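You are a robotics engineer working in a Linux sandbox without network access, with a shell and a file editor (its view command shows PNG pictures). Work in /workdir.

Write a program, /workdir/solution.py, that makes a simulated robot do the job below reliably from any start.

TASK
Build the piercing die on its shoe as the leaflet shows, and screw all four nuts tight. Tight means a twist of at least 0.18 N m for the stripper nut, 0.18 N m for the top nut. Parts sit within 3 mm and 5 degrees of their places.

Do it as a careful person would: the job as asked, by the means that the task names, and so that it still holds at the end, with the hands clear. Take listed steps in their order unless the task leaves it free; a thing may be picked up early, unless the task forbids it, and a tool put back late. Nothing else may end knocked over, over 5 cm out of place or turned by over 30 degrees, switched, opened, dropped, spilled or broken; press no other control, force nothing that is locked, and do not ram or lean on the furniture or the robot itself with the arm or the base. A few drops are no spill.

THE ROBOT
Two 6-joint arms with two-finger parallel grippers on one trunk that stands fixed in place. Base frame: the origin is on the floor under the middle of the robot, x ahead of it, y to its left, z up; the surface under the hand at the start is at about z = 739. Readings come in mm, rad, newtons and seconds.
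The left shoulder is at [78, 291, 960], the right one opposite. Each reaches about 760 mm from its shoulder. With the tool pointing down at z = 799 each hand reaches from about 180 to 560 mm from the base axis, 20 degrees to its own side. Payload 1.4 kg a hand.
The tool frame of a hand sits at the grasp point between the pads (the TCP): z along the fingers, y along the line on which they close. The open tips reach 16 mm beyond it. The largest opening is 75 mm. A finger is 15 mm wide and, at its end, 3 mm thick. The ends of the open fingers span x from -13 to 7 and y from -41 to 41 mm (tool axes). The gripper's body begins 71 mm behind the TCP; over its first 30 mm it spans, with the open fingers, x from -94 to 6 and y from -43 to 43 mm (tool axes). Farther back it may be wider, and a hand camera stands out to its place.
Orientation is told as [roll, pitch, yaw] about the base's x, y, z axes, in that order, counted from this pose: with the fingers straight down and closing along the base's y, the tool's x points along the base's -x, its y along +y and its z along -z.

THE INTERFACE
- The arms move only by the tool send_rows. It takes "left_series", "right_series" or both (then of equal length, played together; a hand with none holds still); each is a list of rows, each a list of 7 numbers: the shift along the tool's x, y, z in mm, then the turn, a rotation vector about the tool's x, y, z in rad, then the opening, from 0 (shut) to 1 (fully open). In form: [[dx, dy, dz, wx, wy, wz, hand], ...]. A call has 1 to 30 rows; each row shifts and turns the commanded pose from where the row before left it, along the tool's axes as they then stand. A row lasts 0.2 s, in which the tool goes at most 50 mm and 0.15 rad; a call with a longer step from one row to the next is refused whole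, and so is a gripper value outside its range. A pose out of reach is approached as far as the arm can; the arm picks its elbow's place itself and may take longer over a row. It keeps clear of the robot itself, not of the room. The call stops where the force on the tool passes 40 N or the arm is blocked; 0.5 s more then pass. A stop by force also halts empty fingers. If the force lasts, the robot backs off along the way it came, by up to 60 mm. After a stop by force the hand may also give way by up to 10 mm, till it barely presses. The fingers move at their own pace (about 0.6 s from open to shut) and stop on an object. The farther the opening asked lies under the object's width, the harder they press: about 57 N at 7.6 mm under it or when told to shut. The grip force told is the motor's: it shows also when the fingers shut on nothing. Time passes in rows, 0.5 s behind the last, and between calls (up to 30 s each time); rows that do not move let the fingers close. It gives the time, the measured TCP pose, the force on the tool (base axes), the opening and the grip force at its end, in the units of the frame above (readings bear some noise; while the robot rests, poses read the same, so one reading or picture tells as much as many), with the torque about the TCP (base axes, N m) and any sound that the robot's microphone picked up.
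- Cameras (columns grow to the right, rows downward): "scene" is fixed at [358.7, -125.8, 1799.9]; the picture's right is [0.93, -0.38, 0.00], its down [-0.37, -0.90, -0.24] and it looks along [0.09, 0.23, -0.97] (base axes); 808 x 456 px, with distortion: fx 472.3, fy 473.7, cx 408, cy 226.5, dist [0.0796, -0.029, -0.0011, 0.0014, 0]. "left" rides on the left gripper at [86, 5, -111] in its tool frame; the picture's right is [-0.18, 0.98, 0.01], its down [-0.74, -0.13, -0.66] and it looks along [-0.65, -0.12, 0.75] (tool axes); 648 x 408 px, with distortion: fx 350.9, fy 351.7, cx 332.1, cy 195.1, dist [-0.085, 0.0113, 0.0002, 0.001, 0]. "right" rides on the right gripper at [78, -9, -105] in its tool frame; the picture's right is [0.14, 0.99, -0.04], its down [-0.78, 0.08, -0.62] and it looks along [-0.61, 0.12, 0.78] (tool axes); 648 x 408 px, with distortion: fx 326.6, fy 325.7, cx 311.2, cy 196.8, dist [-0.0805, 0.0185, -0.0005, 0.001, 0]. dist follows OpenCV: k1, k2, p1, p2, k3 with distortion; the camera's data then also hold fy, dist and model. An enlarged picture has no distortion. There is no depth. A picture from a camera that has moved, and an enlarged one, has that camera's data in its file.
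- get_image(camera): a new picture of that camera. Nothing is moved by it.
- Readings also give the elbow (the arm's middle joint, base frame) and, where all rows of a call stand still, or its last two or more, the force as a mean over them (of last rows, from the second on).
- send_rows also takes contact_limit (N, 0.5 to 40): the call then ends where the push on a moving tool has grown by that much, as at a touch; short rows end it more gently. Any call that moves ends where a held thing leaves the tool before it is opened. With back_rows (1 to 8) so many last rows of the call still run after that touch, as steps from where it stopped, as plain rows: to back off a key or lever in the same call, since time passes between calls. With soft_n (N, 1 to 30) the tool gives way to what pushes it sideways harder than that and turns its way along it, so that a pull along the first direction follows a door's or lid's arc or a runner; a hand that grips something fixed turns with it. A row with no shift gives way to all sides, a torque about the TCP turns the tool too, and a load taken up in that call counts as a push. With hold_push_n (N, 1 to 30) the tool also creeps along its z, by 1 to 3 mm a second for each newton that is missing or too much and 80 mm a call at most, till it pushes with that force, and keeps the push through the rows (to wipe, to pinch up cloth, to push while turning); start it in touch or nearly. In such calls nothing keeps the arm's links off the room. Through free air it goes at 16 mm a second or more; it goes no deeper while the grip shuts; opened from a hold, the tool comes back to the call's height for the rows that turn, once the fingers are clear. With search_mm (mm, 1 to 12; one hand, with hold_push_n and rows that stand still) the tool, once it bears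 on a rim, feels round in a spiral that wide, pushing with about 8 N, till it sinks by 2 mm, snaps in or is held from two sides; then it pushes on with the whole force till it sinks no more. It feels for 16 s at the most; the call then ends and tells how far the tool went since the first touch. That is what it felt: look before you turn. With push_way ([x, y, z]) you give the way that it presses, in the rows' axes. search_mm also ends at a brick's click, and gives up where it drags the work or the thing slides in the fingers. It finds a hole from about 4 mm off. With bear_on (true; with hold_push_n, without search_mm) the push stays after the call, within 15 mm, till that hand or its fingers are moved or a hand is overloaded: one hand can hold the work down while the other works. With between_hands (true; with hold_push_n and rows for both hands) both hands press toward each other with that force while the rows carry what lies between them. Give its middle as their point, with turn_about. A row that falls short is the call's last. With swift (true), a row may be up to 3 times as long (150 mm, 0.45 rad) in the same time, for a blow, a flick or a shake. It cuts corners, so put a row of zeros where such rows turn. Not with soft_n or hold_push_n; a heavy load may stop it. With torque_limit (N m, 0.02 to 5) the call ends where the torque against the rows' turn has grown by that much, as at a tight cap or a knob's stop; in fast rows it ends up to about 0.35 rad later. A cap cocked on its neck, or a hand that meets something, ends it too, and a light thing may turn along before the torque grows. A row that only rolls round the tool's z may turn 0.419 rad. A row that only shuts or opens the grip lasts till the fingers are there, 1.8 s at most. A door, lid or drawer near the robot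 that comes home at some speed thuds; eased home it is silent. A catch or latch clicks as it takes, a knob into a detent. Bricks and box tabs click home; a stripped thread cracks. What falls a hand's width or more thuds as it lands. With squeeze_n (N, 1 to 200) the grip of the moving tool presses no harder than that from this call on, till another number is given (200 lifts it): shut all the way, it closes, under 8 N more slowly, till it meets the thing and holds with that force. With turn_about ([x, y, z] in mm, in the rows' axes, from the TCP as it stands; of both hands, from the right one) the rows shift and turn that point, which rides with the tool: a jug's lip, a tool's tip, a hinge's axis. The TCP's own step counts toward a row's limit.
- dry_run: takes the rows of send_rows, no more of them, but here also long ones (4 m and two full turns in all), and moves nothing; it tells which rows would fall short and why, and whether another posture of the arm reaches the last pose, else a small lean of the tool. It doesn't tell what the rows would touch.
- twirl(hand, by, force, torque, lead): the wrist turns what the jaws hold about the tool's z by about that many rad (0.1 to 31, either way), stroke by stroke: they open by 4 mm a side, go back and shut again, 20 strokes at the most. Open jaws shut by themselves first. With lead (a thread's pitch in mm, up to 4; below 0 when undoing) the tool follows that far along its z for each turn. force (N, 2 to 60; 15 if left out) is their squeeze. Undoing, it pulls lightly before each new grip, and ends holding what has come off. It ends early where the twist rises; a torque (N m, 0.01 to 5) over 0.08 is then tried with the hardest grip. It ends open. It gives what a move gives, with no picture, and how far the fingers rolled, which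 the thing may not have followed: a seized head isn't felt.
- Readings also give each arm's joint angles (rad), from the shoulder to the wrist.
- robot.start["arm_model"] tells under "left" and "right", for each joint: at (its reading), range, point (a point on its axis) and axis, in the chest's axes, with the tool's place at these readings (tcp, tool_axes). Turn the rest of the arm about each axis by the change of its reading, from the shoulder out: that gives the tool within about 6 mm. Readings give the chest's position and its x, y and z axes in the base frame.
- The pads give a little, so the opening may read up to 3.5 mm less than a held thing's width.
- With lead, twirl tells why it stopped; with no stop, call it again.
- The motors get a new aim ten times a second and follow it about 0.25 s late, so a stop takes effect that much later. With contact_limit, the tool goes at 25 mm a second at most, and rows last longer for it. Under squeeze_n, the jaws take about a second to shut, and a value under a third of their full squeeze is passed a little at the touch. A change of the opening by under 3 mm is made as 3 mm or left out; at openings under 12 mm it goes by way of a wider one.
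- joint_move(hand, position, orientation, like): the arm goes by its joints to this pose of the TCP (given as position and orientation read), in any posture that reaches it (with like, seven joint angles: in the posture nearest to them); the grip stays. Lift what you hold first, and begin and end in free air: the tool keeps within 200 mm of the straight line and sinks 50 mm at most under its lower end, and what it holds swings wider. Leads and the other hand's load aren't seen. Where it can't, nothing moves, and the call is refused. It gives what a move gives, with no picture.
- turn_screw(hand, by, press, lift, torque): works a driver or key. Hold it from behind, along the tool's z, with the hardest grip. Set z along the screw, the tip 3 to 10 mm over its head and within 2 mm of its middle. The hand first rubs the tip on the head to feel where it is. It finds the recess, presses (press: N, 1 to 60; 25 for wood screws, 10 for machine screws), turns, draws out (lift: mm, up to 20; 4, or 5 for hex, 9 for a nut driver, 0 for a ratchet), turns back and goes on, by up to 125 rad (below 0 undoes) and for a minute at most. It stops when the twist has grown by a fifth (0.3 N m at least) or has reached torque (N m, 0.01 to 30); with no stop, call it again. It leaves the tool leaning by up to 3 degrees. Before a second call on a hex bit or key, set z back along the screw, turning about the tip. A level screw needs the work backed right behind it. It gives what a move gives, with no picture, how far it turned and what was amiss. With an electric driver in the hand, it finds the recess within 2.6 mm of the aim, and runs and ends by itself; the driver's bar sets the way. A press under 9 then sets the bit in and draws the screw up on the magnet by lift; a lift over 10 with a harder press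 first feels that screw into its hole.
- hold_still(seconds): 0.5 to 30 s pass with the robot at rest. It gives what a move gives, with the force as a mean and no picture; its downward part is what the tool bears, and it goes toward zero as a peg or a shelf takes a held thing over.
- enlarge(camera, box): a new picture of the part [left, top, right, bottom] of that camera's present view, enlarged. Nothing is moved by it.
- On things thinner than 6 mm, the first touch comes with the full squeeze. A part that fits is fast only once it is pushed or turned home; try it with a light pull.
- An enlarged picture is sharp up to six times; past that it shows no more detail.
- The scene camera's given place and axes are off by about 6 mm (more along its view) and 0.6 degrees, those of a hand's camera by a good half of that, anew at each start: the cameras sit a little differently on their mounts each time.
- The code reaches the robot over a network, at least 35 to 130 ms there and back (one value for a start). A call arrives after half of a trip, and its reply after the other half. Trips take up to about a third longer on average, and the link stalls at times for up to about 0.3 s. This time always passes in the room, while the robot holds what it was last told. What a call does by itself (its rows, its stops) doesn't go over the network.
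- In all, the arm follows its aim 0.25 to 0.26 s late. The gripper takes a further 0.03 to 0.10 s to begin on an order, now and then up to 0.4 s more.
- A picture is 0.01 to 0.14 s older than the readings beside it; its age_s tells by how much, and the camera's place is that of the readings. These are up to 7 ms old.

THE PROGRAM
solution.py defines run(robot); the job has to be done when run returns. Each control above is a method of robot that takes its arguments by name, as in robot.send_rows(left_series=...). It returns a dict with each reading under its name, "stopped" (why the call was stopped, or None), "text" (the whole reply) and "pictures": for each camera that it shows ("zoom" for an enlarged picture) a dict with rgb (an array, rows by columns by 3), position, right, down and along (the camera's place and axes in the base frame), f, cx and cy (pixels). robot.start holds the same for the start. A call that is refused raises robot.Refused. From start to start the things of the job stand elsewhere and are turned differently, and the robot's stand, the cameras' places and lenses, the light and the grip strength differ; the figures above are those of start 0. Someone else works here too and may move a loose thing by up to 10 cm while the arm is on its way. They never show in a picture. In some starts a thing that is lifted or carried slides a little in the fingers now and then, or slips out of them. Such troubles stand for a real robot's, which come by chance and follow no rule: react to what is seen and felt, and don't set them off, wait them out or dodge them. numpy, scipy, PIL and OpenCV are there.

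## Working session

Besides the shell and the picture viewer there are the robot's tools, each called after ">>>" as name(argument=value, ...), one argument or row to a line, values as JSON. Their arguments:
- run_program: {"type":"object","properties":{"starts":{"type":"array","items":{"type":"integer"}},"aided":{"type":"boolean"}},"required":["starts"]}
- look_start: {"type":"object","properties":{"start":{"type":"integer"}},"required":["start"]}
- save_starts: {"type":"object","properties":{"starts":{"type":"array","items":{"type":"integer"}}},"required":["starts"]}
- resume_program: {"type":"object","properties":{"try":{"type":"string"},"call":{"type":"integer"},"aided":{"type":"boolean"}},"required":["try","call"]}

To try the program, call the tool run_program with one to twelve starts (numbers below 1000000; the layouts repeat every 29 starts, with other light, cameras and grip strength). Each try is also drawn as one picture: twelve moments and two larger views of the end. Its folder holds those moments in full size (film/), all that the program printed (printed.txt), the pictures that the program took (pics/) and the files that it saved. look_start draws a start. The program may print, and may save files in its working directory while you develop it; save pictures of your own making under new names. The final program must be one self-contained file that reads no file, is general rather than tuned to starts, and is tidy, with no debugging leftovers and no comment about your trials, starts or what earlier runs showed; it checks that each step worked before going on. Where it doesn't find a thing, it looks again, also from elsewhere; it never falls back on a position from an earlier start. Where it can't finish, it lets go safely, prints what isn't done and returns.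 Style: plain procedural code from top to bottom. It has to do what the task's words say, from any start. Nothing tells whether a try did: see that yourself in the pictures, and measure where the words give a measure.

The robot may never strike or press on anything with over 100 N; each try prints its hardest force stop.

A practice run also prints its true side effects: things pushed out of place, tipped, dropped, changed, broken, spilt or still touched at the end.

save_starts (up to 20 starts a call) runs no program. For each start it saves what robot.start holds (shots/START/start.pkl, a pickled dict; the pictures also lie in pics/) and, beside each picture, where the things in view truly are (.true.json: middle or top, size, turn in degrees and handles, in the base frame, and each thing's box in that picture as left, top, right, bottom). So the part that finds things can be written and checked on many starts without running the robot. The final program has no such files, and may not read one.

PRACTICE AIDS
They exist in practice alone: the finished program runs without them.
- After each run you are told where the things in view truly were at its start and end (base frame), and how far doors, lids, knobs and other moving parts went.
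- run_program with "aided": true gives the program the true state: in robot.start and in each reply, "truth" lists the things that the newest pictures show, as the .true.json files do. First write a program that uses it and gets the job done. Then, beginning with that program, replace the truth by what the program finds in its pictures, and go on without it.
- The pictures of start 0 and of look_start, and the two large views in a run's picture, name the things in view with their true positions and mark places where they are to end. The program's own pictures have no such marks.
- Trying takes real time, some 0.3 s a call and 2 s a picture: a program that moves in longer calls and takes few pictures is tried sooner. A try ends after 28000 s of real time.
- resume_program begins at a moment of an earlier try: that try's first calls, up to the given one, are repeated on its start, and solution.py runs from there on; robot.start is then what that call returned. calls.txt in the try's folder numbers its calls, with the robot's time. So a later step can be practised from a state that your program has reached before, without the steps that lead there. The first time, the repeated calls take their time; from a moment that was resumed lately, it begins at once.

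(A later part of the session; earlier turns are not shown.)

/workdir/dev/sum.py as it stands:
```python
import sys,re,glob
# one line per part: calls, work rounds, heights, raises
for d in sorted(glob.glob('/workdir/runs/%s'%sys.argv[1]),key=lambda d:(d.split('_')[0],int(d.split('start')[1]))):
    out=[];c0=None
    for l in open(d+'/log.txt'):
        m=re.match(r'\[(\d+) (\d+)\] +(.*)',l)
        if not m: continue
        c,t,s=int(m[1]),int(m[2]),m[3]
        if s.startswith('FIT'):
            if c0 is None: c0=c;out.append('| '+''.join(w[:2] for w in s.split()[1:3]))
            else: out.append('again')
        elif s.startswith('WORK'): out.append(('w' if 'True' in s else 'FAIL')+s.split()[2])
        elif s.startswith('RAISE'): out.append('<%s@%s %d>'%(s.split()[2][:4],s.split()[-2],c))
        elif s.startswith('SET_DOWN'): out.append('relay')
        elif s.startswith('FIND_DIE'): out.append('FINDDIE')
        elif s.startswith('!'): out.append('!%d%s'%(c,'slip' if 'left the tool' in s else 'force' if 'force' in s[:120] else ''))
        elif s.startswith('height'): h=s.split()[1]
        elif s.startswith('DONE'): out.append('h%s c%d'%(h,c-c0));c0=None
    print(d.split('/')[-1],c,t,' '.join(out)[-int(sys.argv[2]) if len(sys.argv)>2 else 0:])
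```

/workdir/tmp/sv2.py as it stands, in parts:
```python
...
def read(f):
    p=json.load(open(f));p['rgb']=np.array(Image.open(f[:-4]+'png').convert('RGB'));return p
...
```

```bash
cd /workdir; python3 dev/sum.py '046*' 700
```

```text
046_start20 1104 1663 | dibu w17 h-0.28 c43 | dibu w13 h0.18 c43 | stgu w15 h0.26 c36 | stgu w15 h0.17 c37 | stpl w11 h-0.11 c31 | stnu w8 !404 h-0.22 c102 | stnu relay w8 !542 h-0.43 c137 | gupi w18 h0.96 c43 | gupi w15 h1.22 c37 | disp w19 h0.86 c38 | disp w16 h0.46 c35 | pupl w12 h0.89 c35 | hepu w25 h0.3 c51 | hepu w25 h0.36 c50 | bapl w11 h0.28 c32 | tonu w8 !966 h0.39 c103 | tonu w9 !1089 h-0.25 c123
046_start24 1291 1846 | dibu w18 h0.14 c47 | dibu w43 <Unfi@inspect 249> again w7 h0.08 c103 | stgu w12 h0.19 c31 | stgu w15 h-0.28 c34 | stpl w11 h0.39 c33 | stnu w9 !479 h-0.09 c118 | stnu w9 !600 h-0.02 c121 | gupi w14 h0.79 c40 | gupi w14 h-1.16 c37 | disp w17 h0.84 c39 | disp w15 h-1.87 c35 | pupl w12 h0.59 c35 | hepu FAIL84 w28 h0.63 c146 | hepu w34 h0.41 c61 | bapl w15 h0.69 c36 | tonu w8 !1155 h0.43 c126 | tonu w9 !1275 h0.39 c120
046_start52 1220 1832 | dibu w18 h-0.11 c45 | dibu w41 h0.33 c67 | stgu <Miss@locate 242> again w15 h0.04 c47 | stgu w13 h0.04 c35 | stpl FAIL26 FINDDIE w18 h0.17 c81 | stnu w9 !512 !513 h-0.45 c125 | stnu relay w9 !647 h-0.41 c135 | gupi w13 h0.61 c39 | gupi w13 h0.7 c34 | disp w15 h0.51 c35 | disp w15 h0.59 c37 | pupl w12 h0.61 c35 | hepu w25 h0.53 c52 | hepu w17 h0.65 c42 | bapl w11 h0.37 c35 | tonu w9 !1069 h-0.02 c121 | tonu w9 !1194 h-0.09 c127
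046_start57 1178 1867 | dibu w11 h-0.33 c38 | dibu w24 h0.08 c49 | stgu w16 h0.25 c36 | stgu w15 h-0.13 c36 | stpl w14 h0.12 c36 | stnu w8 !433 h-0.34 c126 | stnu w8 !560 !578 h0.23 c135 | gupi w14 h2.24 c35 | gupi w14 h1.38 c43 | disp w16 h0.03 c40 | disp w19 h-0.03 c41 | pupl relay w12 h0.37 c58 | hepu w17 h0.33 c50 | hepu w17 h0.15 c43 | bapl w11 h0.89 c34 | tonu w12 !1038 h0.33 c126 | tonu w12 !1163 !1172 h0.36 c124
046_start58 2563 3919  !1030slip <Miss@play 1030> again <Miss@grip_part 1116> again <Miss@grip_part 1139> again <Miss@grip_part 1159> again <Miss@grip_part 1233> again <Miss@grip_part 1303> again <Miss@grip_part 1325> again FAIL72 FAIL141 FAIL60 <Unfi@insert 1638> relay again <Miss@grip_part 1654> again <Miss@grip_part 1701> again <Miss@grip_part 1779> <Unfi@seek 1858> again <Miss@grip_part 1939> again <Miss@grip_part 2013> again <Miss@grip_part 2057> again <Miss@grip_part 2152> again <Miss@grip_part 2199> again <Miss@grip_part 2244> again <Miss@grip_part 2343> again <Miss@locate 2392> again <Miss@grip_part 2438> again <Miss@grip_part 2485> again <Miss@grip_part 2505> again <Miss@grip_part 2562> <Unfi@build 2562>
046_start59 1303 2020 | dibu w11 h0.07 c41 | dibu w18 h0.15 c47 | stgu w13 h-0.15 c35 | stgu relay w12 h-0.08 c60 | stpl w13 h-0.34 c34 | stnu w9 !451 h0.19 c121 | stnu w20 !581 h-0.35 c142 | gupi w14 h1.28 c38 | gupi w14 h0.05 c35 | disp w17 h-0.09 c38 | disp relay w17 h1.06 c62 | pupl relay w14 h0.79 c58 | hepu w20 h0.09 c47 | hepu w20 h0.18 c47 | bapl w17 h0.61 c37 | tonu w17 h0.39 c137 | tonu w8 !1178 !1181 <Unfi@screw_down 1187> again !1288 h0.33 c196
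046_start60 1203 1822 | dibu w16 h0.09 c44 | dibu w15 h0.12 c42 | stgu w15 h-0.03 c35 | stgu w13 h-0.17 c35 | stpl w15 h0.11 c36 | stnu w12 !424 h0.22 c130 | stnu w8 !550 h0.09 c119 | gupi w16 h0.63 c41 | gupi w18 h2.85 c41 | disp w16 h-0.83 c40 | disp w17 h1.15 c36 | pupl relay w13 h1.04 c58 | hepu w18 h0.38 c44 | hepu w21 h0.32 c50 | bapl w15 h0.46 c35 | tonu w16 !1019 h0.23 c121 | tonu w8 !1187 h0.23 c168
046_start67 1180 1897 | dibu w20 h-0.26 c53 | dibu relay w10 h-0.1 c58 | stgu w13 h0.09 c32 | stgu w13 h0.2 c32 | stpl w12 h-0.23 c33 | stnu w8 !439 h0.47 c119 | stnu w8 !554 h0.17 c115 | gupi w18 h0.59 c43 | gupi w38 h0.04 c63 | disp w16 h0.43 c37 | disp w16 h-1.31 c37 | pupl relay w12 h0.47 c56 | hepu w26 h0.12 c56 | hepu w22 h0.17 c47 | bapl w12 h0.81 c33 | tonu w8 !1040 h0.31 c113 | tonu w12 !1164 h-0.19 c124
046_start70 1345 2273 | dibu w10 h-0.03 c40 | dibu w11 h0.05 c40 | stgu w12 h0.12 c32 | stgu w12 h0.24 c32 | stpl w11 h-0.37 c32 | stnu w8 !406 h-0.21 c135 | stnu !452slip <Miss@play 452> again relay <Miss@choose_grasp 486> again w8 !598 h0.59 c191 | gupi w14 h1.25 c46 | gupi w22 h1.05 c44 | disp w16 h-0.95 c42 | disp w16 h-2.26 c36 | pupl relay w13 h-0.05 c66 | hepu w20 h0.94 c46 | hepu w17 h0.75 c46 | bapl w11 h0.34 c35 | tonu !1003slip <Miss@play 1003> again relay <Miss@choose_grasp 1045> again w8 !1160 h-0.06 c185 | tonu relay w8 w8 h-0.03 c169
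046_start71 1227 2013 -0.09 c42 | dibu w28 h0.09 c56 | stgu w19 h0.27 c40 | stgu <Miss@locate 326> again w15 h-0.34 c55 | stpl w11 h0.05 c32 | stnu w8 !504 h-0.05 c112 | stnu w8 !621 h0.03 c118 | gupi w14 h0.82 c38 | gupi w14 h-0.01 c38 | disp w16 h-2.35 c37 | disp w16 h2.03 c36 | pupl w12 h-0.11 c45 | hepu w33 h0.35 c61 | hepu w26 h0.33 c54 | bapl w14 h0.65 c35 | tonu w8 !1082 h0.57 c114 | tonu !1108slip <Miss@play 1108> again w13 <Miss@height_on_axis 1159> FINDDIE again !1182force !1185force !1186force !1187force <Unfi@grip_part 1190> again <Unfi@choose_grasp 1190> again !1208force !1210force !1212force <Unfi@grip_part 1215> again !1223force <Unfi@grip_part 1226> again <Unfi@choose_grasp 1226> <Unfi@build 1226>
046_start74 1378 2270 FINDDIE | dibu w19 h-0.06 c48 | dibu w12 h0.07 c40 | stgu !230slip <Miss@play 230> again relay <Miss@choose_grasp 257> again relay <Miss@choose_grasp 295> again w16 h0.26 c122 | stgu w12 h0.25 c31 | stpl w14 h-0.06 c35 | stnu w9 !533 !542 h-0.27 c142 | stnu w8 !673 !683 h0.62 c141 | gupi w20 h0.56 c41 | gupi w18 h-1.2 c42 | disp w16 h0.56 c37 | disp w17 h-1.55 c39 | pupl relay w12 h2.61 c52 | hepu w17 h0.12 c43 | hepu w25 h0.07 c50 | bapl w11 h0.69 c33 | tonu w8 !1217 !1226 h0.06 c206 | tonu <Unfi@grip_part 1243> again w9 !1362 h0.34 c146
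046_start76 1373 2232 FINDDIE | dibu w30 h-0.15 c59 | dibu w14 h0.19 c45 | stgu w12 h0.1 c31 | stgu !276slip <Miss@play 276> again <Unfi@grip_part 293> again <Unfi@choose_grasp 293> again relay <Miss@choose_grasp 334> again w15 h0.09 c117 | stpl w11 h-0.24 c33 | stnu w12 !540 h-0.27 c140 | stnu w8 !672 h0.65 c134 | gupi w15 h0.95 c41 | gupi w14 h0.63 c37 | disp w16 h0.05 c39 | disp w17 h0.38 c38 | pupl relay w11 h1.15 c52 | hepu w20 <Unfi@inspect 946> again w28 h0.47 c107 | hepu w21 h-0.1 c47 | bapl w14 h0.57 c34 | tonu w8 !1209 h0.41 c140 | tonu w16 !1357 h-0.5 c148
```

```bash
cd /workdir && cat dev/w.py dev/sh.py; python3 dev/w.py 046_start58 1015 1165 | cut -c1-230 | grep -v "travel\|lying \[\]" | head -70
```

```text
import sys,re
# python3 dev/w.py run A B : short log of an insertion
r,a,b=sys.argv[1],int(sys.argv[2]),int(sys.argv[3])
for l in open('/workdir/runs/%s/log.txt'%r):
    m=re.match(r'\[(\d+) ',l)
    if not m or not a<=int(m[1])<=b: continue
    if re.search(r' fit \[| two |cross False|steer|CHECKP',l): continue
    if 'cross True' in l: ids=re.search(r'True \[(\d+)',l)[1];continue
    l=re.sub(r'\s+',' ',l).replace('[ ','[');l=re.sub(r' axis \[[^]]*\]','',l) if len(sys.argv)<5 else l
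    print(l[:150],('#'+ids) if 'miss [' in l and 'push' in l and 'ids' in dir() else '')
import sys,cv2,glob,os,numpy as np
# usage: sh.py cols run id id-id cCALL fFILM run id ...
cols=int(sys.argv[1]);ims=[]
def pics_of(d):
    F=sorted((f for f in glob.glob(d+'/pics/*[a-z].json') if 'true' not in f),key=lambda f:int(os.path.basename(f).split('_')[0]))
    C=[int(l.split()[0]) for l in open(d+'/calls.txt') if l.split()[0].isdigit() and l.split()[3] in('enlarge','get_image')]
    return dict(zip(C[::-1],F[::-1]))
for a in sys.argv[2:]:
    if 'start' in a: d='/workdir/runs/'+a;continue
    if a[0]=='c': fs=[pics_of(d)[int(a[1:])][:-4]+'png']
    elif a[0]=='f': fs=[sorted(glob.glob(d+'/film/*.png'))[int(a[1:])]]
    else: fs=[f'{d}/dbg/{i:04d}.jpg' for i in range(int(a.split('-')[0]),int(a.split('-')[-1])+1)]
    for f in fs:
        im=cv2.imread(f);W,H=(648,408) if cols<4 else (486,306) if cols<5 else (388,280)
        s=min(W/im.shape[1],H/im.shape[0]);im=cv2.resize(im,None,fx=s,fy=s,interpolation=cv2.INTER_AREA)[:H,:W]
        if a[0]=='c': im=(255*(im/255.)**.7).astype(np.uint8)
        ims.append(np.pad(im,((0,H-im.shape[0]),(0,W-im.shape[1]),(0,0))))
while len(ims)%cols: ims.append(ims[0]*0)
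cv2.imwrite('/workdir/tmp/a.png',np.vstack([np.hstack(ims[i:i+cols]) for i in range(0,len(ims),cols)]))
[1019 1499] height 0.09 676 ERR [0.3 -0.3 -0.4] tilt 0  
[1019 1499] DONE headed punch 12 wall 3846  
[1019 1499] FIT backing plate 0  
[1019 1499] GRIP backing plate(512,330,-0.0 y68 l0) left cost 3.98 take (509,333,764 y-42 t25) give (531,73,852 y-27 t25)  
[1027 1513] gripped 17.1 of 18.01 backing plate(513,327,-0.1 y68 l0)  
[1030 1516] ! send_rows stopped in row 6 (left hand): the held thing left the tool; the commanded pose is now the measured one {'stopped in row 6 (lef 
[1031 1516] TRUTH backing plate [([473.0, 324.0, 749.0], 180)]  
[1031 1516] SEEK backing plate backing plate(530,268,73.9 y70 l2)  
[1070 1579] cand backing plate (507,93,0.0 y84 l1) w1 s1.000  
[1085 1604] cand backing plate (484,321,0.0 y71 l2) w1 s1.000  
[1085 1604] lying ['backing plate(484,321,0.0 y71 l2)'] 708  
[1089 1613] cand backing plate (485,326,0.0 y73 l3) w3 s1.000  
[1089 1613] lying ['backing plate(485,326,0.0 y73 l3)'] 710  
[1105 1634] cand backing plate (481,319,-0.0 y70 l1) w3 s1.000  
[1105 1634] lying ['backing plate(481,319,-0.0 y70 l1)'] 718  
[1107 1638] cand backing plate (480,315,0.0 y72 l1) w6 s1.000  
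[1107 1638] lying ['backing plate(480,315,0.0 y72 l1)'] 719  
[1107 1638] SEEK found backing plate(480,315,-0.0 y72 l0)  
[1107 1638] FIT backing plate 0  
[1107 1638] GRIP backing plate(480,315,-0.0 y72 l0) left cost 4.35 take (479,318,764 y-58 t25) give (531,74,852 y-47 t25)  
[1116 1648] RAISE grip_part Missing backing plate at grip_part 100  
[1117 1648] TRUTH backing plate [([472.0, 324.0, 749.0], 180)]  
[1117 1648] SEEK backing plate backing plate(476,321,8.2 y72 l0)  
[1127 1660] cand backing plate (484,324,0.0 y71 l1) w1 s1.000  
[1127 1660] lying ['backing plate(484,324,0.0 y71 l1)'] 733  
[1129 1664] cand backing plate (478,316,0.0 y72 l1) w6 s1.000  
[1129 1664] lying ['backing plate(478,316,0.0 y72 l1)'] 734  
[1129 1664] SEEK found backing plate(478,316,-0.0 y72 l0)  
[1129 1664] FIT backing plate 0  
[1129 1664] GRIP backing plate(478,316,-0.0 y72 l0) left cost 4.45 take (477,320,764 y-68 t25) give (532,75,852 y-57 t25)  
[1139 1675] RAISE grip_part Missing backing plate at grip_part 100  
[1140 1675] TRUTH backing plate [([472.0, 324.0, 749.0], 180)]  
[1140 1675] SEEK backing plate backing plate(475,321,8.4 y72 l0)  
[1148 1685] cand backing plate (480,318,0.0 y70 l2) w1 s1.000  
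[1148 1685] lying ['backing plate(480,318,0.0 y70 l2)'] 743  
[1150 1689] cand backing plate (480,324,0.0 y72 l1) w9 s1.000  
[1150 1689] lying ['backing plate(480,324,0.0 y72 l1)'] 744  
[1150 1689] SEEK found backing plate(481,324,-0.0 y72 l0)  
[1150 1689] FIT backing plate 0  
[1150 1689] GRIP backing plate(481,324,-0.0 y72 l0) left cost 4.9 take (479,326,764 y-48 t20) give (532,73,852 y-37 t20)  
[1159 1700] RAISE grip_part Missing backing plate at grip_part 100  
[1160 1700] TRUTH backing plate [([473.0, 324.0, 749.0], 180)]  
[1160 1700] SEEK backing plate backing plate(475,319,8.7 y72 l0)  
```

```bash
cd /workdir && python3 dev/sh.py 3 046_start58 708 710 719 734 f6 f7; grep TRUTH runs/046_start58/log.txt | cut -c1-120 | awk '{printf "%s %s %s %s %s | ", $1, $6,$7,$8,$9}'; python3 dev/w.py 046_start58 1026 1031; echo; python3 dev/w.py 046_start71 1096 1227 | grep -v "lying \[\]"
```

```text
[305 [([430.0, 70.0, 743.0], 0)] | [1031 [([473.0, 324.0, 749.0], 180)] | [1117 [([472.0, 324.0, 749.0], 180)] | [1140 [([472.0, 324.0, 749.0], 180)] | [1160 [([473.0, 324.0, 749.0], 180)] | [1234 [([472.0, 324.0, 749.0], 180)] | [1304 [([472.0, 324.0, 749.0], 180)] | [1326 [([472.0, 324.0, 749.0], 180)] | [1655 [([365.0, 21.0, 749.0], 180)] | [1702 [([364.0, 19.0, 749.0], 180)] | [1780 [([364.0, 19.0, 749.0], 180)] | [1859 [([364.0, 19.0, 749.0], 180)] | [1940 [([364.0, 19.0, 749.0], 180)] | [2014 [([364.0, 19.0, 749.0], 180)] | [2058 [([367.0, 19.0, 749.0], 180)] | [2153 [([367.0, 19.0, 749.0], 180)] | [2200 [([366.0, 20.0, 749.0], 180)] | [2245 [([366.0, 20.0, 749.0], 180)] | [2344 [([366.0, 20.0, 749.0], 180)] | [2393 [([366.0, 20.0, 749.0], 180)] | [2439 [([366.0, 19.0, 749.0], 180)] | [2486 [([366.0, 19.0, 749.0], 180)] | [2506 [([372.0, 9.0, 749.0], 180)] | [1027 1513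] gripped 17.1 of 18.01 backing plate(513,327,-0.1 y68 l0)  
[1030 1516] ! send_rows stopped in row 6 (left hand): the held thing left the tool; the commanded pose is now the measured one {'stopped in row 6 (lef 
[1030 1516] RAISE travel Missing backing plate at play 111  
[1031 1516] TRUTH backing plate [([473.0, 324.0, 749.0], 180)]  
[1031 1516] SEEK backing plate backing plate(530,268,73.9 y70 l2)  

[1096 1750] height 0.57 642  
[1096 1750] DONE top nut -36 wall 4473  
[1096 1750] FIT top nut 36  
[1096 1750] GRIP top nut(337,214,-0.0 y-0 l0) left cost 1.3 take (338,214,759 y-20 t5) give (426,2,867 y66 t5)  
[1097 1755] travel right (270,-430,968 y-29 t9) miss [10. -5.6 0.7 -0.1 0.2 1.9]  
[1098 1759] travel left (338,214,799 y-20 t5) miss [-4. -2.9 3.6 -0.5 0.1 0.4]  
[1105 1764] gripped 26.9 of 27.67 top nut(337,211,-0.7 y-0 l0)  
[1108 1769] ! send_rows stopped in row 6 (left hand): the held thing left the tool; the commanded pose is now the measured one {'stopped in row 6 (lef 
[1108 1769] RAISE travel Missing top nut at play 111  
[1109 1769] TRUTH top nut [([378.0, 177.0, 747.0], 0), ([468.0, -72.0, 853.0], 0)]  
[1109 1769] SEEK top nut top nut(372,151,53.5 y23 l4)  
[1110 1771] travel left (356,157,903 y-10 t0) miss [-0.2 0.4 0.6 0.1 0.1 0.3]  
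[1111 1771] cand top nut (361,178,0.0 y0 l1) w5 s1.000 (352,172,13.7 y30 l90) w1 s1.000  
[1111 1771] lying ['top nut(361,178,0.0 y0 l1)', 'top nut(352,172,13.7 y30 l90)'] 661  
[1112 1777] travel left (364,181,813 y30 t15) miss [-1.5 -0.2 1.3 -0.2 0.3 -0.4]  
[1113 1777] cand top nut (364,180,0.0 y-0 l3) w17 s1.000 (357,176,10.8 y-0 l3) w17 s1.000 (353,173,13.7 y30 l90) w2 s1.000  
[1113 1777] lying ['top nut(364,180,0.0 y-0 l3)', 'top nut(353,173,13.7 y30 l90)'] 674  
[1113 1777] SEEK found top nut(365,179,-0.0 y-0 l0)  
[1113 1777] FIT top nut 36  
[1113 1777] GRIP top nut(365,179,-0.0 y-0 l0) left cost 1.83 take (365,179,759 y-110 t5) give (426,2,867 y66 t5)  
[1114 1783] travel left (365,179,799 y-110 t5) miss [-0. 0.7 -1.4 -0.1 -0.1 -0.1]  
[1120 1788] gripped 26.5 of 27.67 top nut(365,179,-0.7 y-0 l0)  
[1123 1796] travel left (427,2,893 y66 t4) miss [-0.5 -0.5 0.2 -0. -0.2 -0.3]  
[1125 1796] LOOKOUT (256,-124,1006 y30 t43) worker (427,2,893 y66 t4) cpu 0.1  
[1126 1800] travel right (256,-124,1006 y30 t43) miss [-2.7 -4.4 -0.2 -0.1 -0.1 1.4]  
[1130 1802] miss [-0.9 -0. -13.6 -1.1 0.5 0.1] push 0.0 ERR [-0.8 1.3 -0.2] tilt 1  #689
[1134 1805] miss [2.5 -1.5 -7.6 -1.1 0.1 0.9] push 5.19 ERR [-1.1 1.7 -0.2] tilt 0  #695
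[1139 1809] miss [0.4 -0.1 -6.8 5.8 -2.5 1.8] push 5.24 ERR [-0.1 -0.1 -0. ] tilt 6  #701
[1139 1809] WORK True 13  
[1139 1809] inserted  
[1140 1813] travel right (270,-430,968 y-29 t9) miss [2.2 -0.2 1.1 -0.2 -0.2 0.5]  
[1144 1819] miss [1.9 1. -10.3 2.6 -7.2 93.7] push -1.65 ERR [-0.3 0.6 0.4] tilt 5  #701
[1147 1821] miss [3.5 2.2 -11.1 3.7 -7.4 93.6] push -0.35 ERR [-0.9 0.4 0.2] tilt 6  #701
[1148 1823] nut started  
[1152 1832] travel left (425,-2,899 y70 t10) miss [-1.3 0.2 -1.4 0.2 0.3 -0.5]  
[1159 1834] RAISE height_on_axis Missing top nut at height_on_axis 406  
[1160 1837] FIND_DIE punch plate  
[1161 1841] travel left (270,430,968 y29 t9) miss [-2.4 -0.8 -0.7 -0.1 -0.3 0.6]  
[1162 1844] travel right (374,-63,938 y20 t10) miss [-0.7 1.8 3.1 0.3 -0.2 0.9]  
[1163 1844] match_die True punch plate(444,-36,77.0 y117 l0) 710 cpu 0.69  
[1164 1844] TRUTH top nut [([293.0, -36.0, 747.0], 180), ([468.0, -72.0, 853.0], 0)]  
[1164 1844] SEEK top nut top nut(420,-2,106.2 y177 l1)  
[1165 1847] travel right (392,-15,903 y20 t5) miss [-1.4 -0.7 1.4 -0.1 -0.3 0.5]  
[1166 1847] cand top nut (464,-69,105.7 y0 l1) w14 s1.000  
[1167 1856] travel right (472,-34,903 y20 t20) miss [-1. -1.3 -1.5 -0.2 0.2 0.1]  
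[1169 1863] travel right (270,-430,968 y-29 t9) miss [-0.2 0.9 -1.2 0.3 -0.2 0.3]  
[1170 1867] travel left (438,126,903 y-10 t5) miss [0.5 -1.2 -0.2 -0.1 0.1 -0.4]  
[1172 1874] travel left (330,93,903 y-70 t5) miss [-0.5 -0.7 0.5 0.3 -0.1 0.4]  
[1173 1874] cand top nut (278,-36,15.1 y0 l179) w11 s1.000 (278,-32,0.0 y0 l1) w3 s1.000 (279,-22,13.7 y-90 l90) w2 s1.000  
[1173 1874] lying ['top nut(278,-36,15.1 y0 l179)', 'top nut(278,-32,0.0 y0 l1)', 'top nut(279,-22,13.7 y-90 l90)'] 726  
[1174 1884] travel left (270,430,968 y29 t9) miss [-1. -1.2 0.6 -0. -0.3 0.1]  
[1175 1888] travel right (287,-33,814 y20 t10) miss [0.6 2.1 0.5 0.1 0.1 0.3]  
[1176 1888] cand top nut (285,-35,15.1 y0 l177) w9 s1.000 (282,-36,0.0 y0 l2) w5 s1.000 (291,-36,13.7 y-177 l90) w3 s1.000  
[1176 1888] lying ['top nut(285,-35,15.1 y0 l177)', 'top nut(282,-36,0.0 y0 l2)', 'top nut(291,-36,13.7 y-177 l90)'] 739  
[1176 1888] SEEK found top nut(285,-35,15.1 y0 l180)  
[1176 1888] FIT top nut 36  
[1176 1888] GRIP top nut(285,-35,15.1 y0 l180) right cost 4.45 take (288,-43,755 y-70 t40) give (336,-7,767 y60 t45)  
[1177 1899] travel right (288,-43,795 y-70 t40) miss [0.5 -1.5 -2.8 -0.5 -0.4 0.4]  
[1182 1903] ! send_rows stopped in row 4 (right hand): the force on the tool passed its limit at 40 N (the readings are from after the stop); the comm 
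[1185 1905] ! send_rows stopped in row 3 (right hand): the force on the tool passed its limit at 55 N (the readings are from after the stop); the comm 
[1186 1906] ! send_rows stopped in row 3 (right hand): the force on the tool passed its limit at 45 N (the readings are from after the stop); the comm 
[1187 1908] ! send_rows stopped in row 3 (right hand): the force on the tool passed its limit at 42 N (the readings are from after the stop); the comm 
[1190 1912] RAISE grip_part Unfinished the fingers do not get round the top nut at grip_part 96  
[1190 1912] FIT top nut 36  
[1190 1912] RAISE choose_grasp Unfinished a fallen top nut cannot be stood up at choose_grasp 17  
[1191 1912] TRUTH top nut [([293.0, -36.0, 747.0], 180), ([468.0, -72.0, 853.0], 0)]  
[1191 1912] SEEK top nut None  
[1192 1923] travel right (416,-49,903 y20 t5) miss [-1.2 -1. -2.5 -0.3 0.6 -0.2]  
[1193 1923] cand top nut (461,-68,105.7 y0 l1) w14 s1.000 (459,-70,108.1 y19 l90) w2 s1.000  
[1194 1932] travel right (496,-67,903 y20 t20) miss [-1.7 -1.7 -3.9 -0.3 0.6 0.2]  
[1196 1938] travel right (270,-430,968 y-29 t9) miss [-2.8 1.1 0.7 0.2 0.2 0.2]  
[1197 1942] travel left (445,87,903 y-0 t10) miss [-7.1 -2.4 -4.8 0.3 0.8 -0.6]  
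[1199 1950] travel left (337,65,903 y-20 t0) miss [-0.7 0.1 -0.4 -0. 0.4 0.1]  
[1200 1950] cand top nut (278,-38,15.1 y-0 l179) w8 s1.000 (278,-25,13.7 y-90 l90) w2 s1.000 (278,-35,0.0 y-0 l0) w1 s1.000  
[1200 1950] lying ['top nut(278,-38,15.1 y-0 l179)', 'top nut(278,-25,13.7 y-90 l90)', 'top nut(278,-35,0.0 y-0 l0)'] 760  
[1201 1961] travel left (270,430,968 y29 t9) miss [-0.9 0.7 1. 0.2 0. -0. ]  
[1202 1965] travel right (294,-38,814 y-0 t5) miss [1.9 -0.1 -2.4 0. -0.1 0.3]  
[1203 1965] cand top nut (285,-36,15.1 y-0 l177) w10 s1.000 (282,-36,0.0 y-0 l3) w4 s1.000 (291,-37,13.7 y-179 l90) w3 s1.000  
[1203 1965] lying ['top nut(285,-36,15.1 y-0 l177)', 'top nut(282,-36,0.0 y-0 l3)', 'top nut(291,-37,13.7 y-179 l90)'] 773  
[1203 1965] SEEK found top nut(285,-36,15.1 y-0 l180)  
[1203 1965] FIT top nut 36  
[1203 1965] GRIP top nut(285,-36,15.1 y-0 l180) right cost 4.96 take (288,-44,755 y-70 t40) give (340,-68,767 y90 t45)  
[1204 1975] travel right (288,-44,795 y-70 t40) miss [1.1 -0.7 -1.6 -0.8 -0.4 0.2]  
[1208 1979] ! send_rows stopped in row 4 (right hand): the force on the tool passed its limit at 43 N (the readings are from after the stop); the comm 
[1210 1982] ! send_rows stopped in row 3 (right hand): the force on the tool passed its limit at 44 N (the readings are from after the stop); the comm 
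[1212 1983] ! send_rows stopped in row 3 (right hand): the force on the tool passed its limit at 48 N (the readings are from after the stop); the comm 
[1215 1987] RAISE grip_part Unfinished the fingers do not get round the top nut at grip_part 96  
[1215 1987] FIT top nut 36  
[1215 1987] GRIP top nut(280,-33,10.5 y-0 l180) right cost 5.12 take (282,-40,751 y-70 t35) give (336,-7,767 y60 t45)  
[1216 1994] travel right (282,-40,791 y-70 t35) miss [-2.2 0.3 -5.3 -0.1 0. 0.1]  
[1223 1999] ! send_rows stopped in row 3 (right hand): the force on the tool passed its limit at 48 N (the readings are from after the stop); the comm 
[1226 2003] RAISE grip_part Unfinished the fingers do not get round the top nut at grip_part 96  
[1226 2003] FIT top nut 36  
[1226 2003] RAISE choose_grasp Unfinished a fallen top nut cannot be stood up at choose_grasp 17  
[1226 2003] RAISE build Unfinished a fallen top nut cannot be stood up at build 97  
[1227 2013] travel right (270,-430,968 y-29 t9) miss [1.2 0.1 1.4 -0.7 -0.5 0.1]  
[1227 2013] end cpu 289.21 wall 4834.91 MB 331  
```

View /workdir/tmp/a.png

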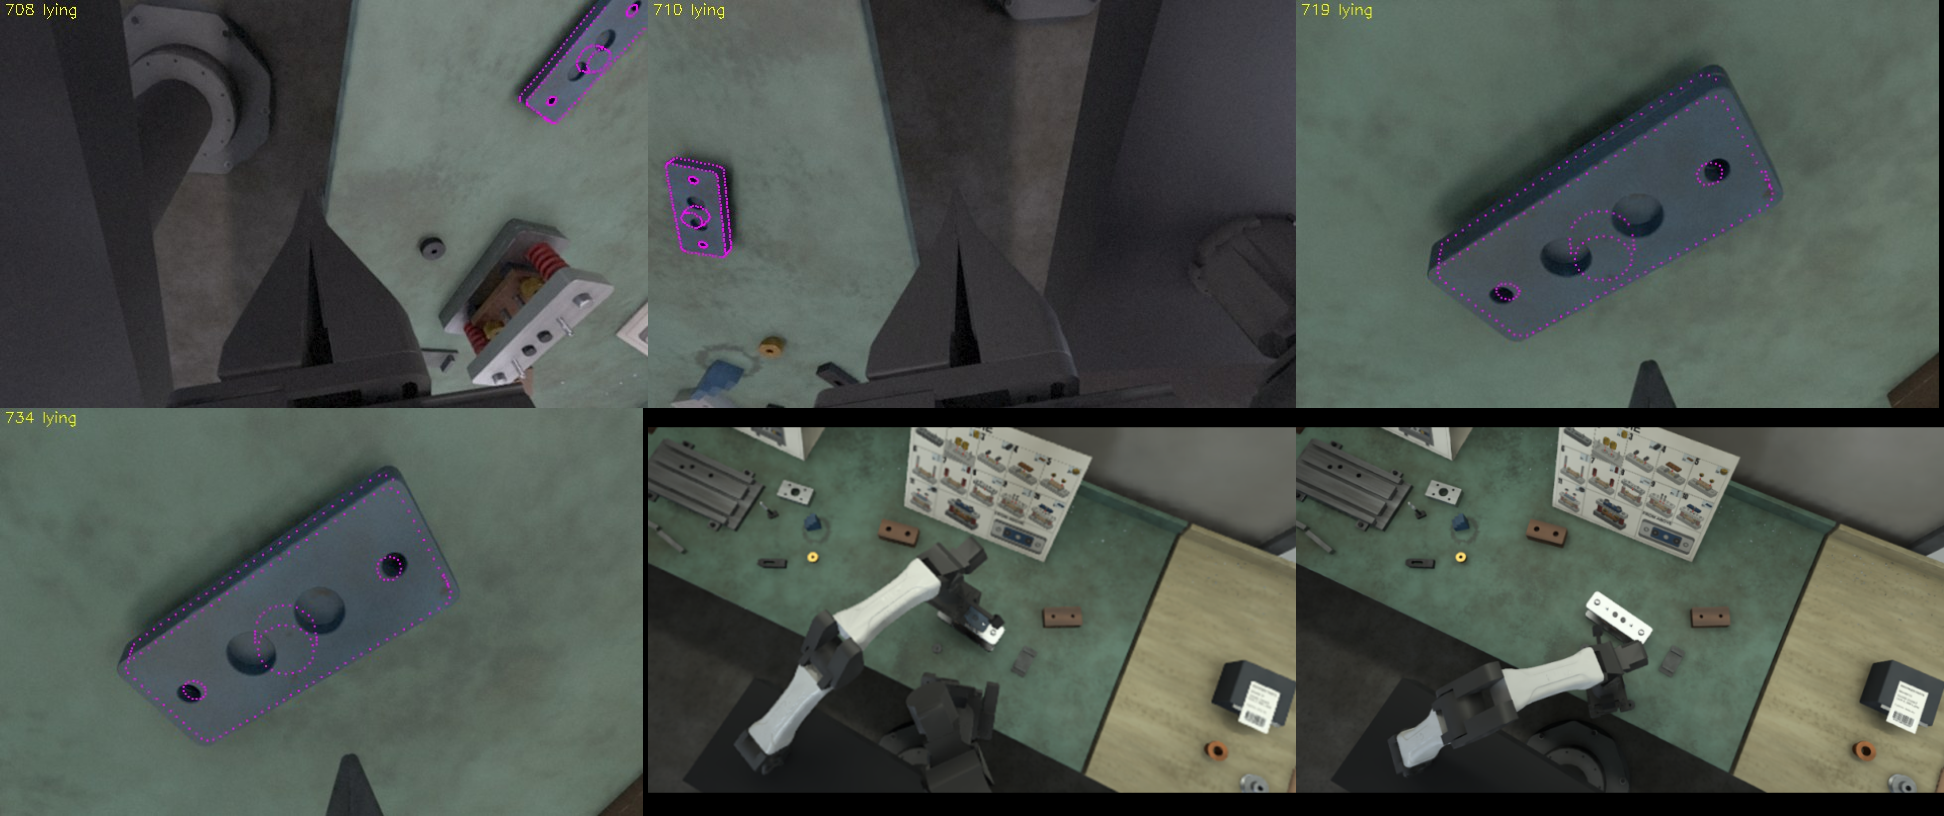

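```bash
cd /workdir && cat > tmp/u2.py <<'E'
import re,glob,sys
import numpy as np
for f in sorted(glob.glob('runs/%s*/log.txt'%sys.argv[1])):
    L=open(f).read().split('\n')
    k=float(re.findall(r' k ([\d.]+) table',open(f).read())[-1])
    kind=None;out=[]
    g=lambda s:(np.array(re.search(r'miss \[(.*?)\]',s).group(1).split(),float),np.array(re.search(r'axis \[(.*?)\]',s).group(1).split(),float),float(re.search(r'push (\S+)',s).group(1)),s.split('tilt')[-1].strip() if 'tilt' in s else '?')
    for i,l in enumerate(L):
        if ' FIT ' in l: kind=l.split('FIT ')[1]
        if 'inserted' in l and 'nut' in kind:
            e=(7.3 if 'stripper' in kind else 7.5)*k
            prev=[x for x in L[:i] if ' miss [' in x and 'axis' in x][-1]
            m,a,p,t=g(prev);s='%s %s %s | h %.1f l %.1f p %.0f t %.0f/%s'%(f[14:-8],l.split()[0],kind[0],-m[2]-e,np.hypot(*m[:2]),p,np.hypot(*m[3:5]),t)
            for x in L[i+1:]:
                if 'started' in x: s+=' +';break
                if 'LOOKOUT' in x or 'RAISE' in x: s+=' -';break
                if ' miss [' in x and 'axis' in x:
                    m,a,p,t=g(x);s+=' | raw %.1f %.1f h %.1f l %.1f p %.0f t %.0f/%s'%(-m[2]-e,np.hypot(*m[:2]),-a[2]-e,np.hypot(*a[:2]),p,np.hypot(*m[3:5]),t)
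            print(s)
E
python3 tmp/u2.py 046; awk '/^\[1177 /{f=1} /^\[1191 /{f=0} f' runs/046_start71/log.txt | cut -c1-200
```

```text
20 [338 s | h -2.0 l 0.4 p 5 t 1/? | raw -2.4 0.4 h -2.8 l 0.2 p -8 t 1/? +
20 [464 s | h -1.6 l 0.8 p 5 t 8/5 | raw -3.4 0.6 h -4.1 l 0.2 p -9 t 6/0 +
20 [899 t | h -2.3 l 0.4 p 3 t 1/1 | raw -3.0 0.1 h -3.1 l 0.1 p -2 t 2/0 +
20 [1004 t | h -1.7 l 0.8 p 6 t 2/? | raw -2.3 0.5 h -2.7 l 0.1 p -7 t 2/? +
24 [398 s | h -1.7 l 0.7 p 8 t 3/0 | raw -2.8 0.1 h -2.8 l 0.1 p -11 t 3/0 +
24 [524 s | h -2.0 l 1.0 p 5 t 4/? | raw -2.2 0.8 h -3.3 l 0.3 p -12 t 5/? +
24 [1065 t | h -1.9 l 0.7 p 4 t 1/? | raw -2.1 0.2 h -1.9 l 0.1 p -7 t 1/? +
24 [1195 t | h -2.3 l 0.4 p 8 t 3/0 | raw -2.6 0.5 h -2.9 l 0.5 p 1 t 3/0 +
52 [426 s | h -2.0 l 0.1 p 9 t 2/? | raw -3.3 0.8 h -2.1 l 0.0 p -9 t 3/? +
52 [573 s | h -2.1 l 0.7 p 7 t 2/0 | raw -1.9 0.2 h -1.7 l 0.2 p -4 t 2/0 +
52 [992 t | h -2.3 l 0.1 p 6 t 2/? | raw -2.4 0.2 h -2.1 l 0.0 p -6 t 1/? +
52 [1118 t | h -2.4 l 0.3 p 7 t 4/0 | raw -2.4 0.5 h -3.0 l 0.4 p -1 t 4/0 +
57 [345 s | h -1.6 l 0.5 p 5 t 5/0 | raw -2.5 0.6 h -2.5 l 0.6 p -1 t 4/0 +
57 [471 s | h -0.7 l 0.6 p 6 t 1/? | raw -1.3 0.2 h -1.3 l 0.2 p 1 t 0/? +
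57 [954 t | h -1.2 l 0.6 p 5 t 3/? | raw -1.3 0.5 h -2.0 l 0.1 p -8 t 3/? +
57 [1078 t | h -1.4 l 0.1 p 7 t 1/1 | raw -1.0 0.3 h -1.2 l 0.2 p -1 t 2/0 +
58 [366 s | h 0.1 l 0.6 p 4 t 1/0 | raw 2.2 1.5 h 0.7 l 0.3 p -7 t 1/0 | raw 2.2 1.5 h 0.8 l 0.3 p -10 t 1/0 +
58 [515 s | h -0.1 l 0.2 p 7 t 1/? | raw -0.8 0.5 h -0.4 l 0.1 p -5 t 0/? +
59 [366 s | h -2.0 l 0.5 p 6 t 4/0 | raw -2.8 0.1 h -2.8 l 0.1 p -0 t 3/0 +
59 [500 s | h -1.4 l 0.7 p 7 t 0/0 | raw -2.2 0.5 h -2.0 l 0.4 p -1 t 2/0 +
59 [1000 t | h -2.5 l 0.8 p 6 t 3/1 | raw -2.6 0.9 h -1.9 l 0.1 p -6 t 2/? +
59 [1131 t | h -1.6 l 0.8 p 8 t 3/1 | raw -1.5 0.7 h -2.0 l 0.0 p -2 t 2/0 +
60 [345 s | h -1.6 l 0.8 p 4 t 3/0 | raw -1.5 0.8 h -2.7 l 0.1 p -12 t 4/0 +
60 [470 s | h -1.6 l 0.1 p 4 t 1/? | raw -1.4 0.5 h -1.4 l 0.5 p -6 t 1/? +
60 [941 t | h -1.5 l 1.1 p 5 t 3/? | raw -1.9 0.8 h -2.8 l 0.0 p -8 t 4/? +
60 [1056 t | h -0.6 l 0.8 p 8 t 7/7 | raw -0.3 0.9 h -0.9 l 0.3 p -2 t 9/7 +
67 [356 s | h -1.6 l 0.6 p 5 t 3/0 | raw -2.6 0.4 h -2.9 l 0.4 p -6 t 4/? +
67 [478 s | h -2.2 l 0.4 p 4 t 2/0 | raw -2.5 0.2 h -2.3 l 0.1 p -5 t 1/0 +
67 [964 t | h -2.3 l 0.4 p 4 t 1/? | raw -1.9 0.4 h -2.2 l 0.2 p -8 t 1/? +
67 [1079 t | h -2.3 l 0.6 p 5 t 3/0 | raw -2.0 0.6 h -2.9 l 0.0 p -2 t 4/0 +
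70 [325 s | h -0.8 l 0.8 p 6 t 3/? | raw -0.5 1.0 h -1.7 l 0.3 p -5 t 4/? +
70 [516 s | h -0.3 l 0.9 p 6 t 4/0 | raw -0.7 1.4 h -2.5 l 0.4 p -7 t 4/0 +
70 [1076 t | h -0.7 l 0.9 p 9 t 3/0 | raw -0.7 0.5 h -1.4 l 0.1 p -2 t 4/1 +
70 [1225 t | h -0.1 l 0.4 p 9 t 6/6 | raw 3.1 0.8 h 4.1 l 0.1 p -1 t 5/5 -
70 [1239 t | h -1.1 l 0.1 p 6 t 1/0 | raw -1.6 0.2 h -1.7 l 0.1 p -2 t 2/0 +
71 [430 s | h -1.6 l 0.4 p 6 t 3/? | raw -2.1 1.0 h -3.1 l 0.5 p -8 t 3/? +
71 [544 s | h -2.1 l 0.9 p 4 t 5/0 | raw -2.1 0.9 h -3.4 l 0.0 p -5 t 5/0 +
71 [1004 t | h -1.6 l 0.5 p 8 t 3/? | raw -1.5 1.1 h -2.7 l 0.1 p -7 t 4/? +
71 [1139 t | h -1.3 l 0.4 p 5 t 6/6 | raw 2.2 2.1 h 0.7 l 1.7 p -2 t 8/5 | raw 3.0 4.1 h 0.3 l 3.5 p -0 t 8/6 +
74 [427 s | h -0.8 l 0.2 p 6 t 2/0 | raw -0.6 0.1 h -0.6 l 0.2 p -10 t 2/0 +
74 [568 s | h -0.5 l 1.0 p 4 t 4/0 | raw -0.7 0.8 h -1.8 l 0.0 p -1 t 5/0 +
74 [1054 t | h -0.7 l 0.4 p 4 t 2/0 | raw -0.2 0.4 h -0.5 l 0.2 p -6 t 0/0 +
74 [1269 t | h -0.3 l 0.2 p 7 t 2/? | raw -0.5 0.1 h -0.3 l 0.1 p 1 t 2/? +
76 [440 s | h -0.9 l 0.7 p 7 t 4/0 | raw -0.7 1.2 h -2.1 l 0.3 p -7 t 4/0 +
76 [579 s | h 0.4 l 0.5 p 5 t 3/? | raw -0.3 0.7 h -1.2 l 0.4 p 0 t 5/? +
76 [1105 t | h -1.0 l 0.4 p 9 t 2/? | raw -0.7 0.4 h -0.3 l 0.1 p -7 t 0/? +
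76 [1253 t | h -0.1 l 1.2 p 8 t 1/2 | raw -0.1 1.3 h -1.4 l 0.6 p -7 t 5/2 +
[1177 1899]    travel right (288,-43,795 y-70 t40) miss [ 0.5 -1.5 -2.8 -0.5 -0.4  0.4]
[1178 1899]    fit [740] top nut share 0.67 137 d [-2.84  1.36 -2.34  0.    0.    0.  ]
[1178 1899]    fit [741] top nut share 0.67 136 d [-2.87  1.35 -2.15  0.    0.    0.  ]
[1178 1899]    fit [742] top nut share 0.67 137 d [-2.84  1.36 -2.33  0.    0.    0.  ]
[1180 1902]    steer 2 [ 0.9  1.   1.8  0.6  0.1 -0.1]
[1181 1902]    fit [743] top nut share 0.65 133 d [-1.1   0.62 -1.83  0.    0.    0.  ]
[1182 1903]   ! send_rows stopped in row 4 (right hand): the force on the tool passed its limit at 40 N (the readings are from after the stop); the commanded pose is now the measured one {'stopped in 
[1183 1904]    steer 2 [-2.7 -0.7  8.5  0.2  1.   0.1]
[1184 1904]    fit [744] top nut share 0.67 135 d [-2.28 -0.24 -3.01  0.    0.    0.  ]
[1185 1905]   ! send_rows stopped in row 3 (right hand): the force on the tool passed its limit at 55 N (the readings are from after the stop); the commanded pose is now the measured one {'stopped in 
[1186 1906]   ! send_rows stopped in row 3 (right hand): the force on the tool passed its limit at 45 N (the readings are from after the stop); the commanded pose is now the measured one {'stopped in 
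[1187 1908]   ! send_rows stopped in row 3 (right hand): the force on the tool passed its limit at 42 N (the readings are from after the stop); the commanded pose is now the measured one {'stopped in 
[1188 1909]    steer 4 [-2.2 -1.8 11.7  1.2  1.3  0.2]
[1190 1912] RAISE grip_part Unfinished the fingers do not get round the top nut at grip_part 96
[1190 1912] FIT top nut 36
[1190 1912] RAISE choose_grasp Unfinished a fallen top nut cannot be stood up at choose_grasp 17
```

```bash
cd /workdir && python3 dev/sh.py 3 046_start71 742 743 744 f10 f11 c1192; ls runs/046_start71/film; cat tmp/rp.py
```

```text
00_0s.png
01_55s.png
02_109s.png
03_190s.png
04_309s.png
05_484s.png
06_741s.png
07_917s.png
08_1134s.png
09_1395s.png
10_1718s.png
11_2013s.png
exec(open('/workdir/tmp/sv2.py').read())
def replay(run,call,hand,opening):
    """sets the arm to where it was at that picture and makes look() give that picture"""
    f=pics_of('/workdir/runs/'+run)[call]
    p=read(f);a=arms[hand]
    a.reading=camera_pose(p)@inverse(a.told_mount);a.reading[:3,:3]=rotation(rotation_vector(a.reading))
    a.pose=a.aim=true_pose(a,a.reading);a.opening=opening
    if a.held: a.held.pose=a.pose@a.hold
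    a.pic=p
    globals()['look']=lambda arm,pts:make_view(arm.pic,arm)
    tf=f[:-5]+'.true.json'
    if os.path.exists(tf):
        D.truth=json.load(open(tf));D.truth=D.truth.get('things') if isinstance(D.truth,dict) else D.truth
    return aTraceback (most recent call last):
  File "/workdir/dev/sh.py", line 10, in <module>
    if a[0]=='c': fs=[pics_of(d)[int(a[1:])][:-4]+'png']
                      ~~~~~~~~~~^^^^^^^^^^^^
KeyError: 1192
```

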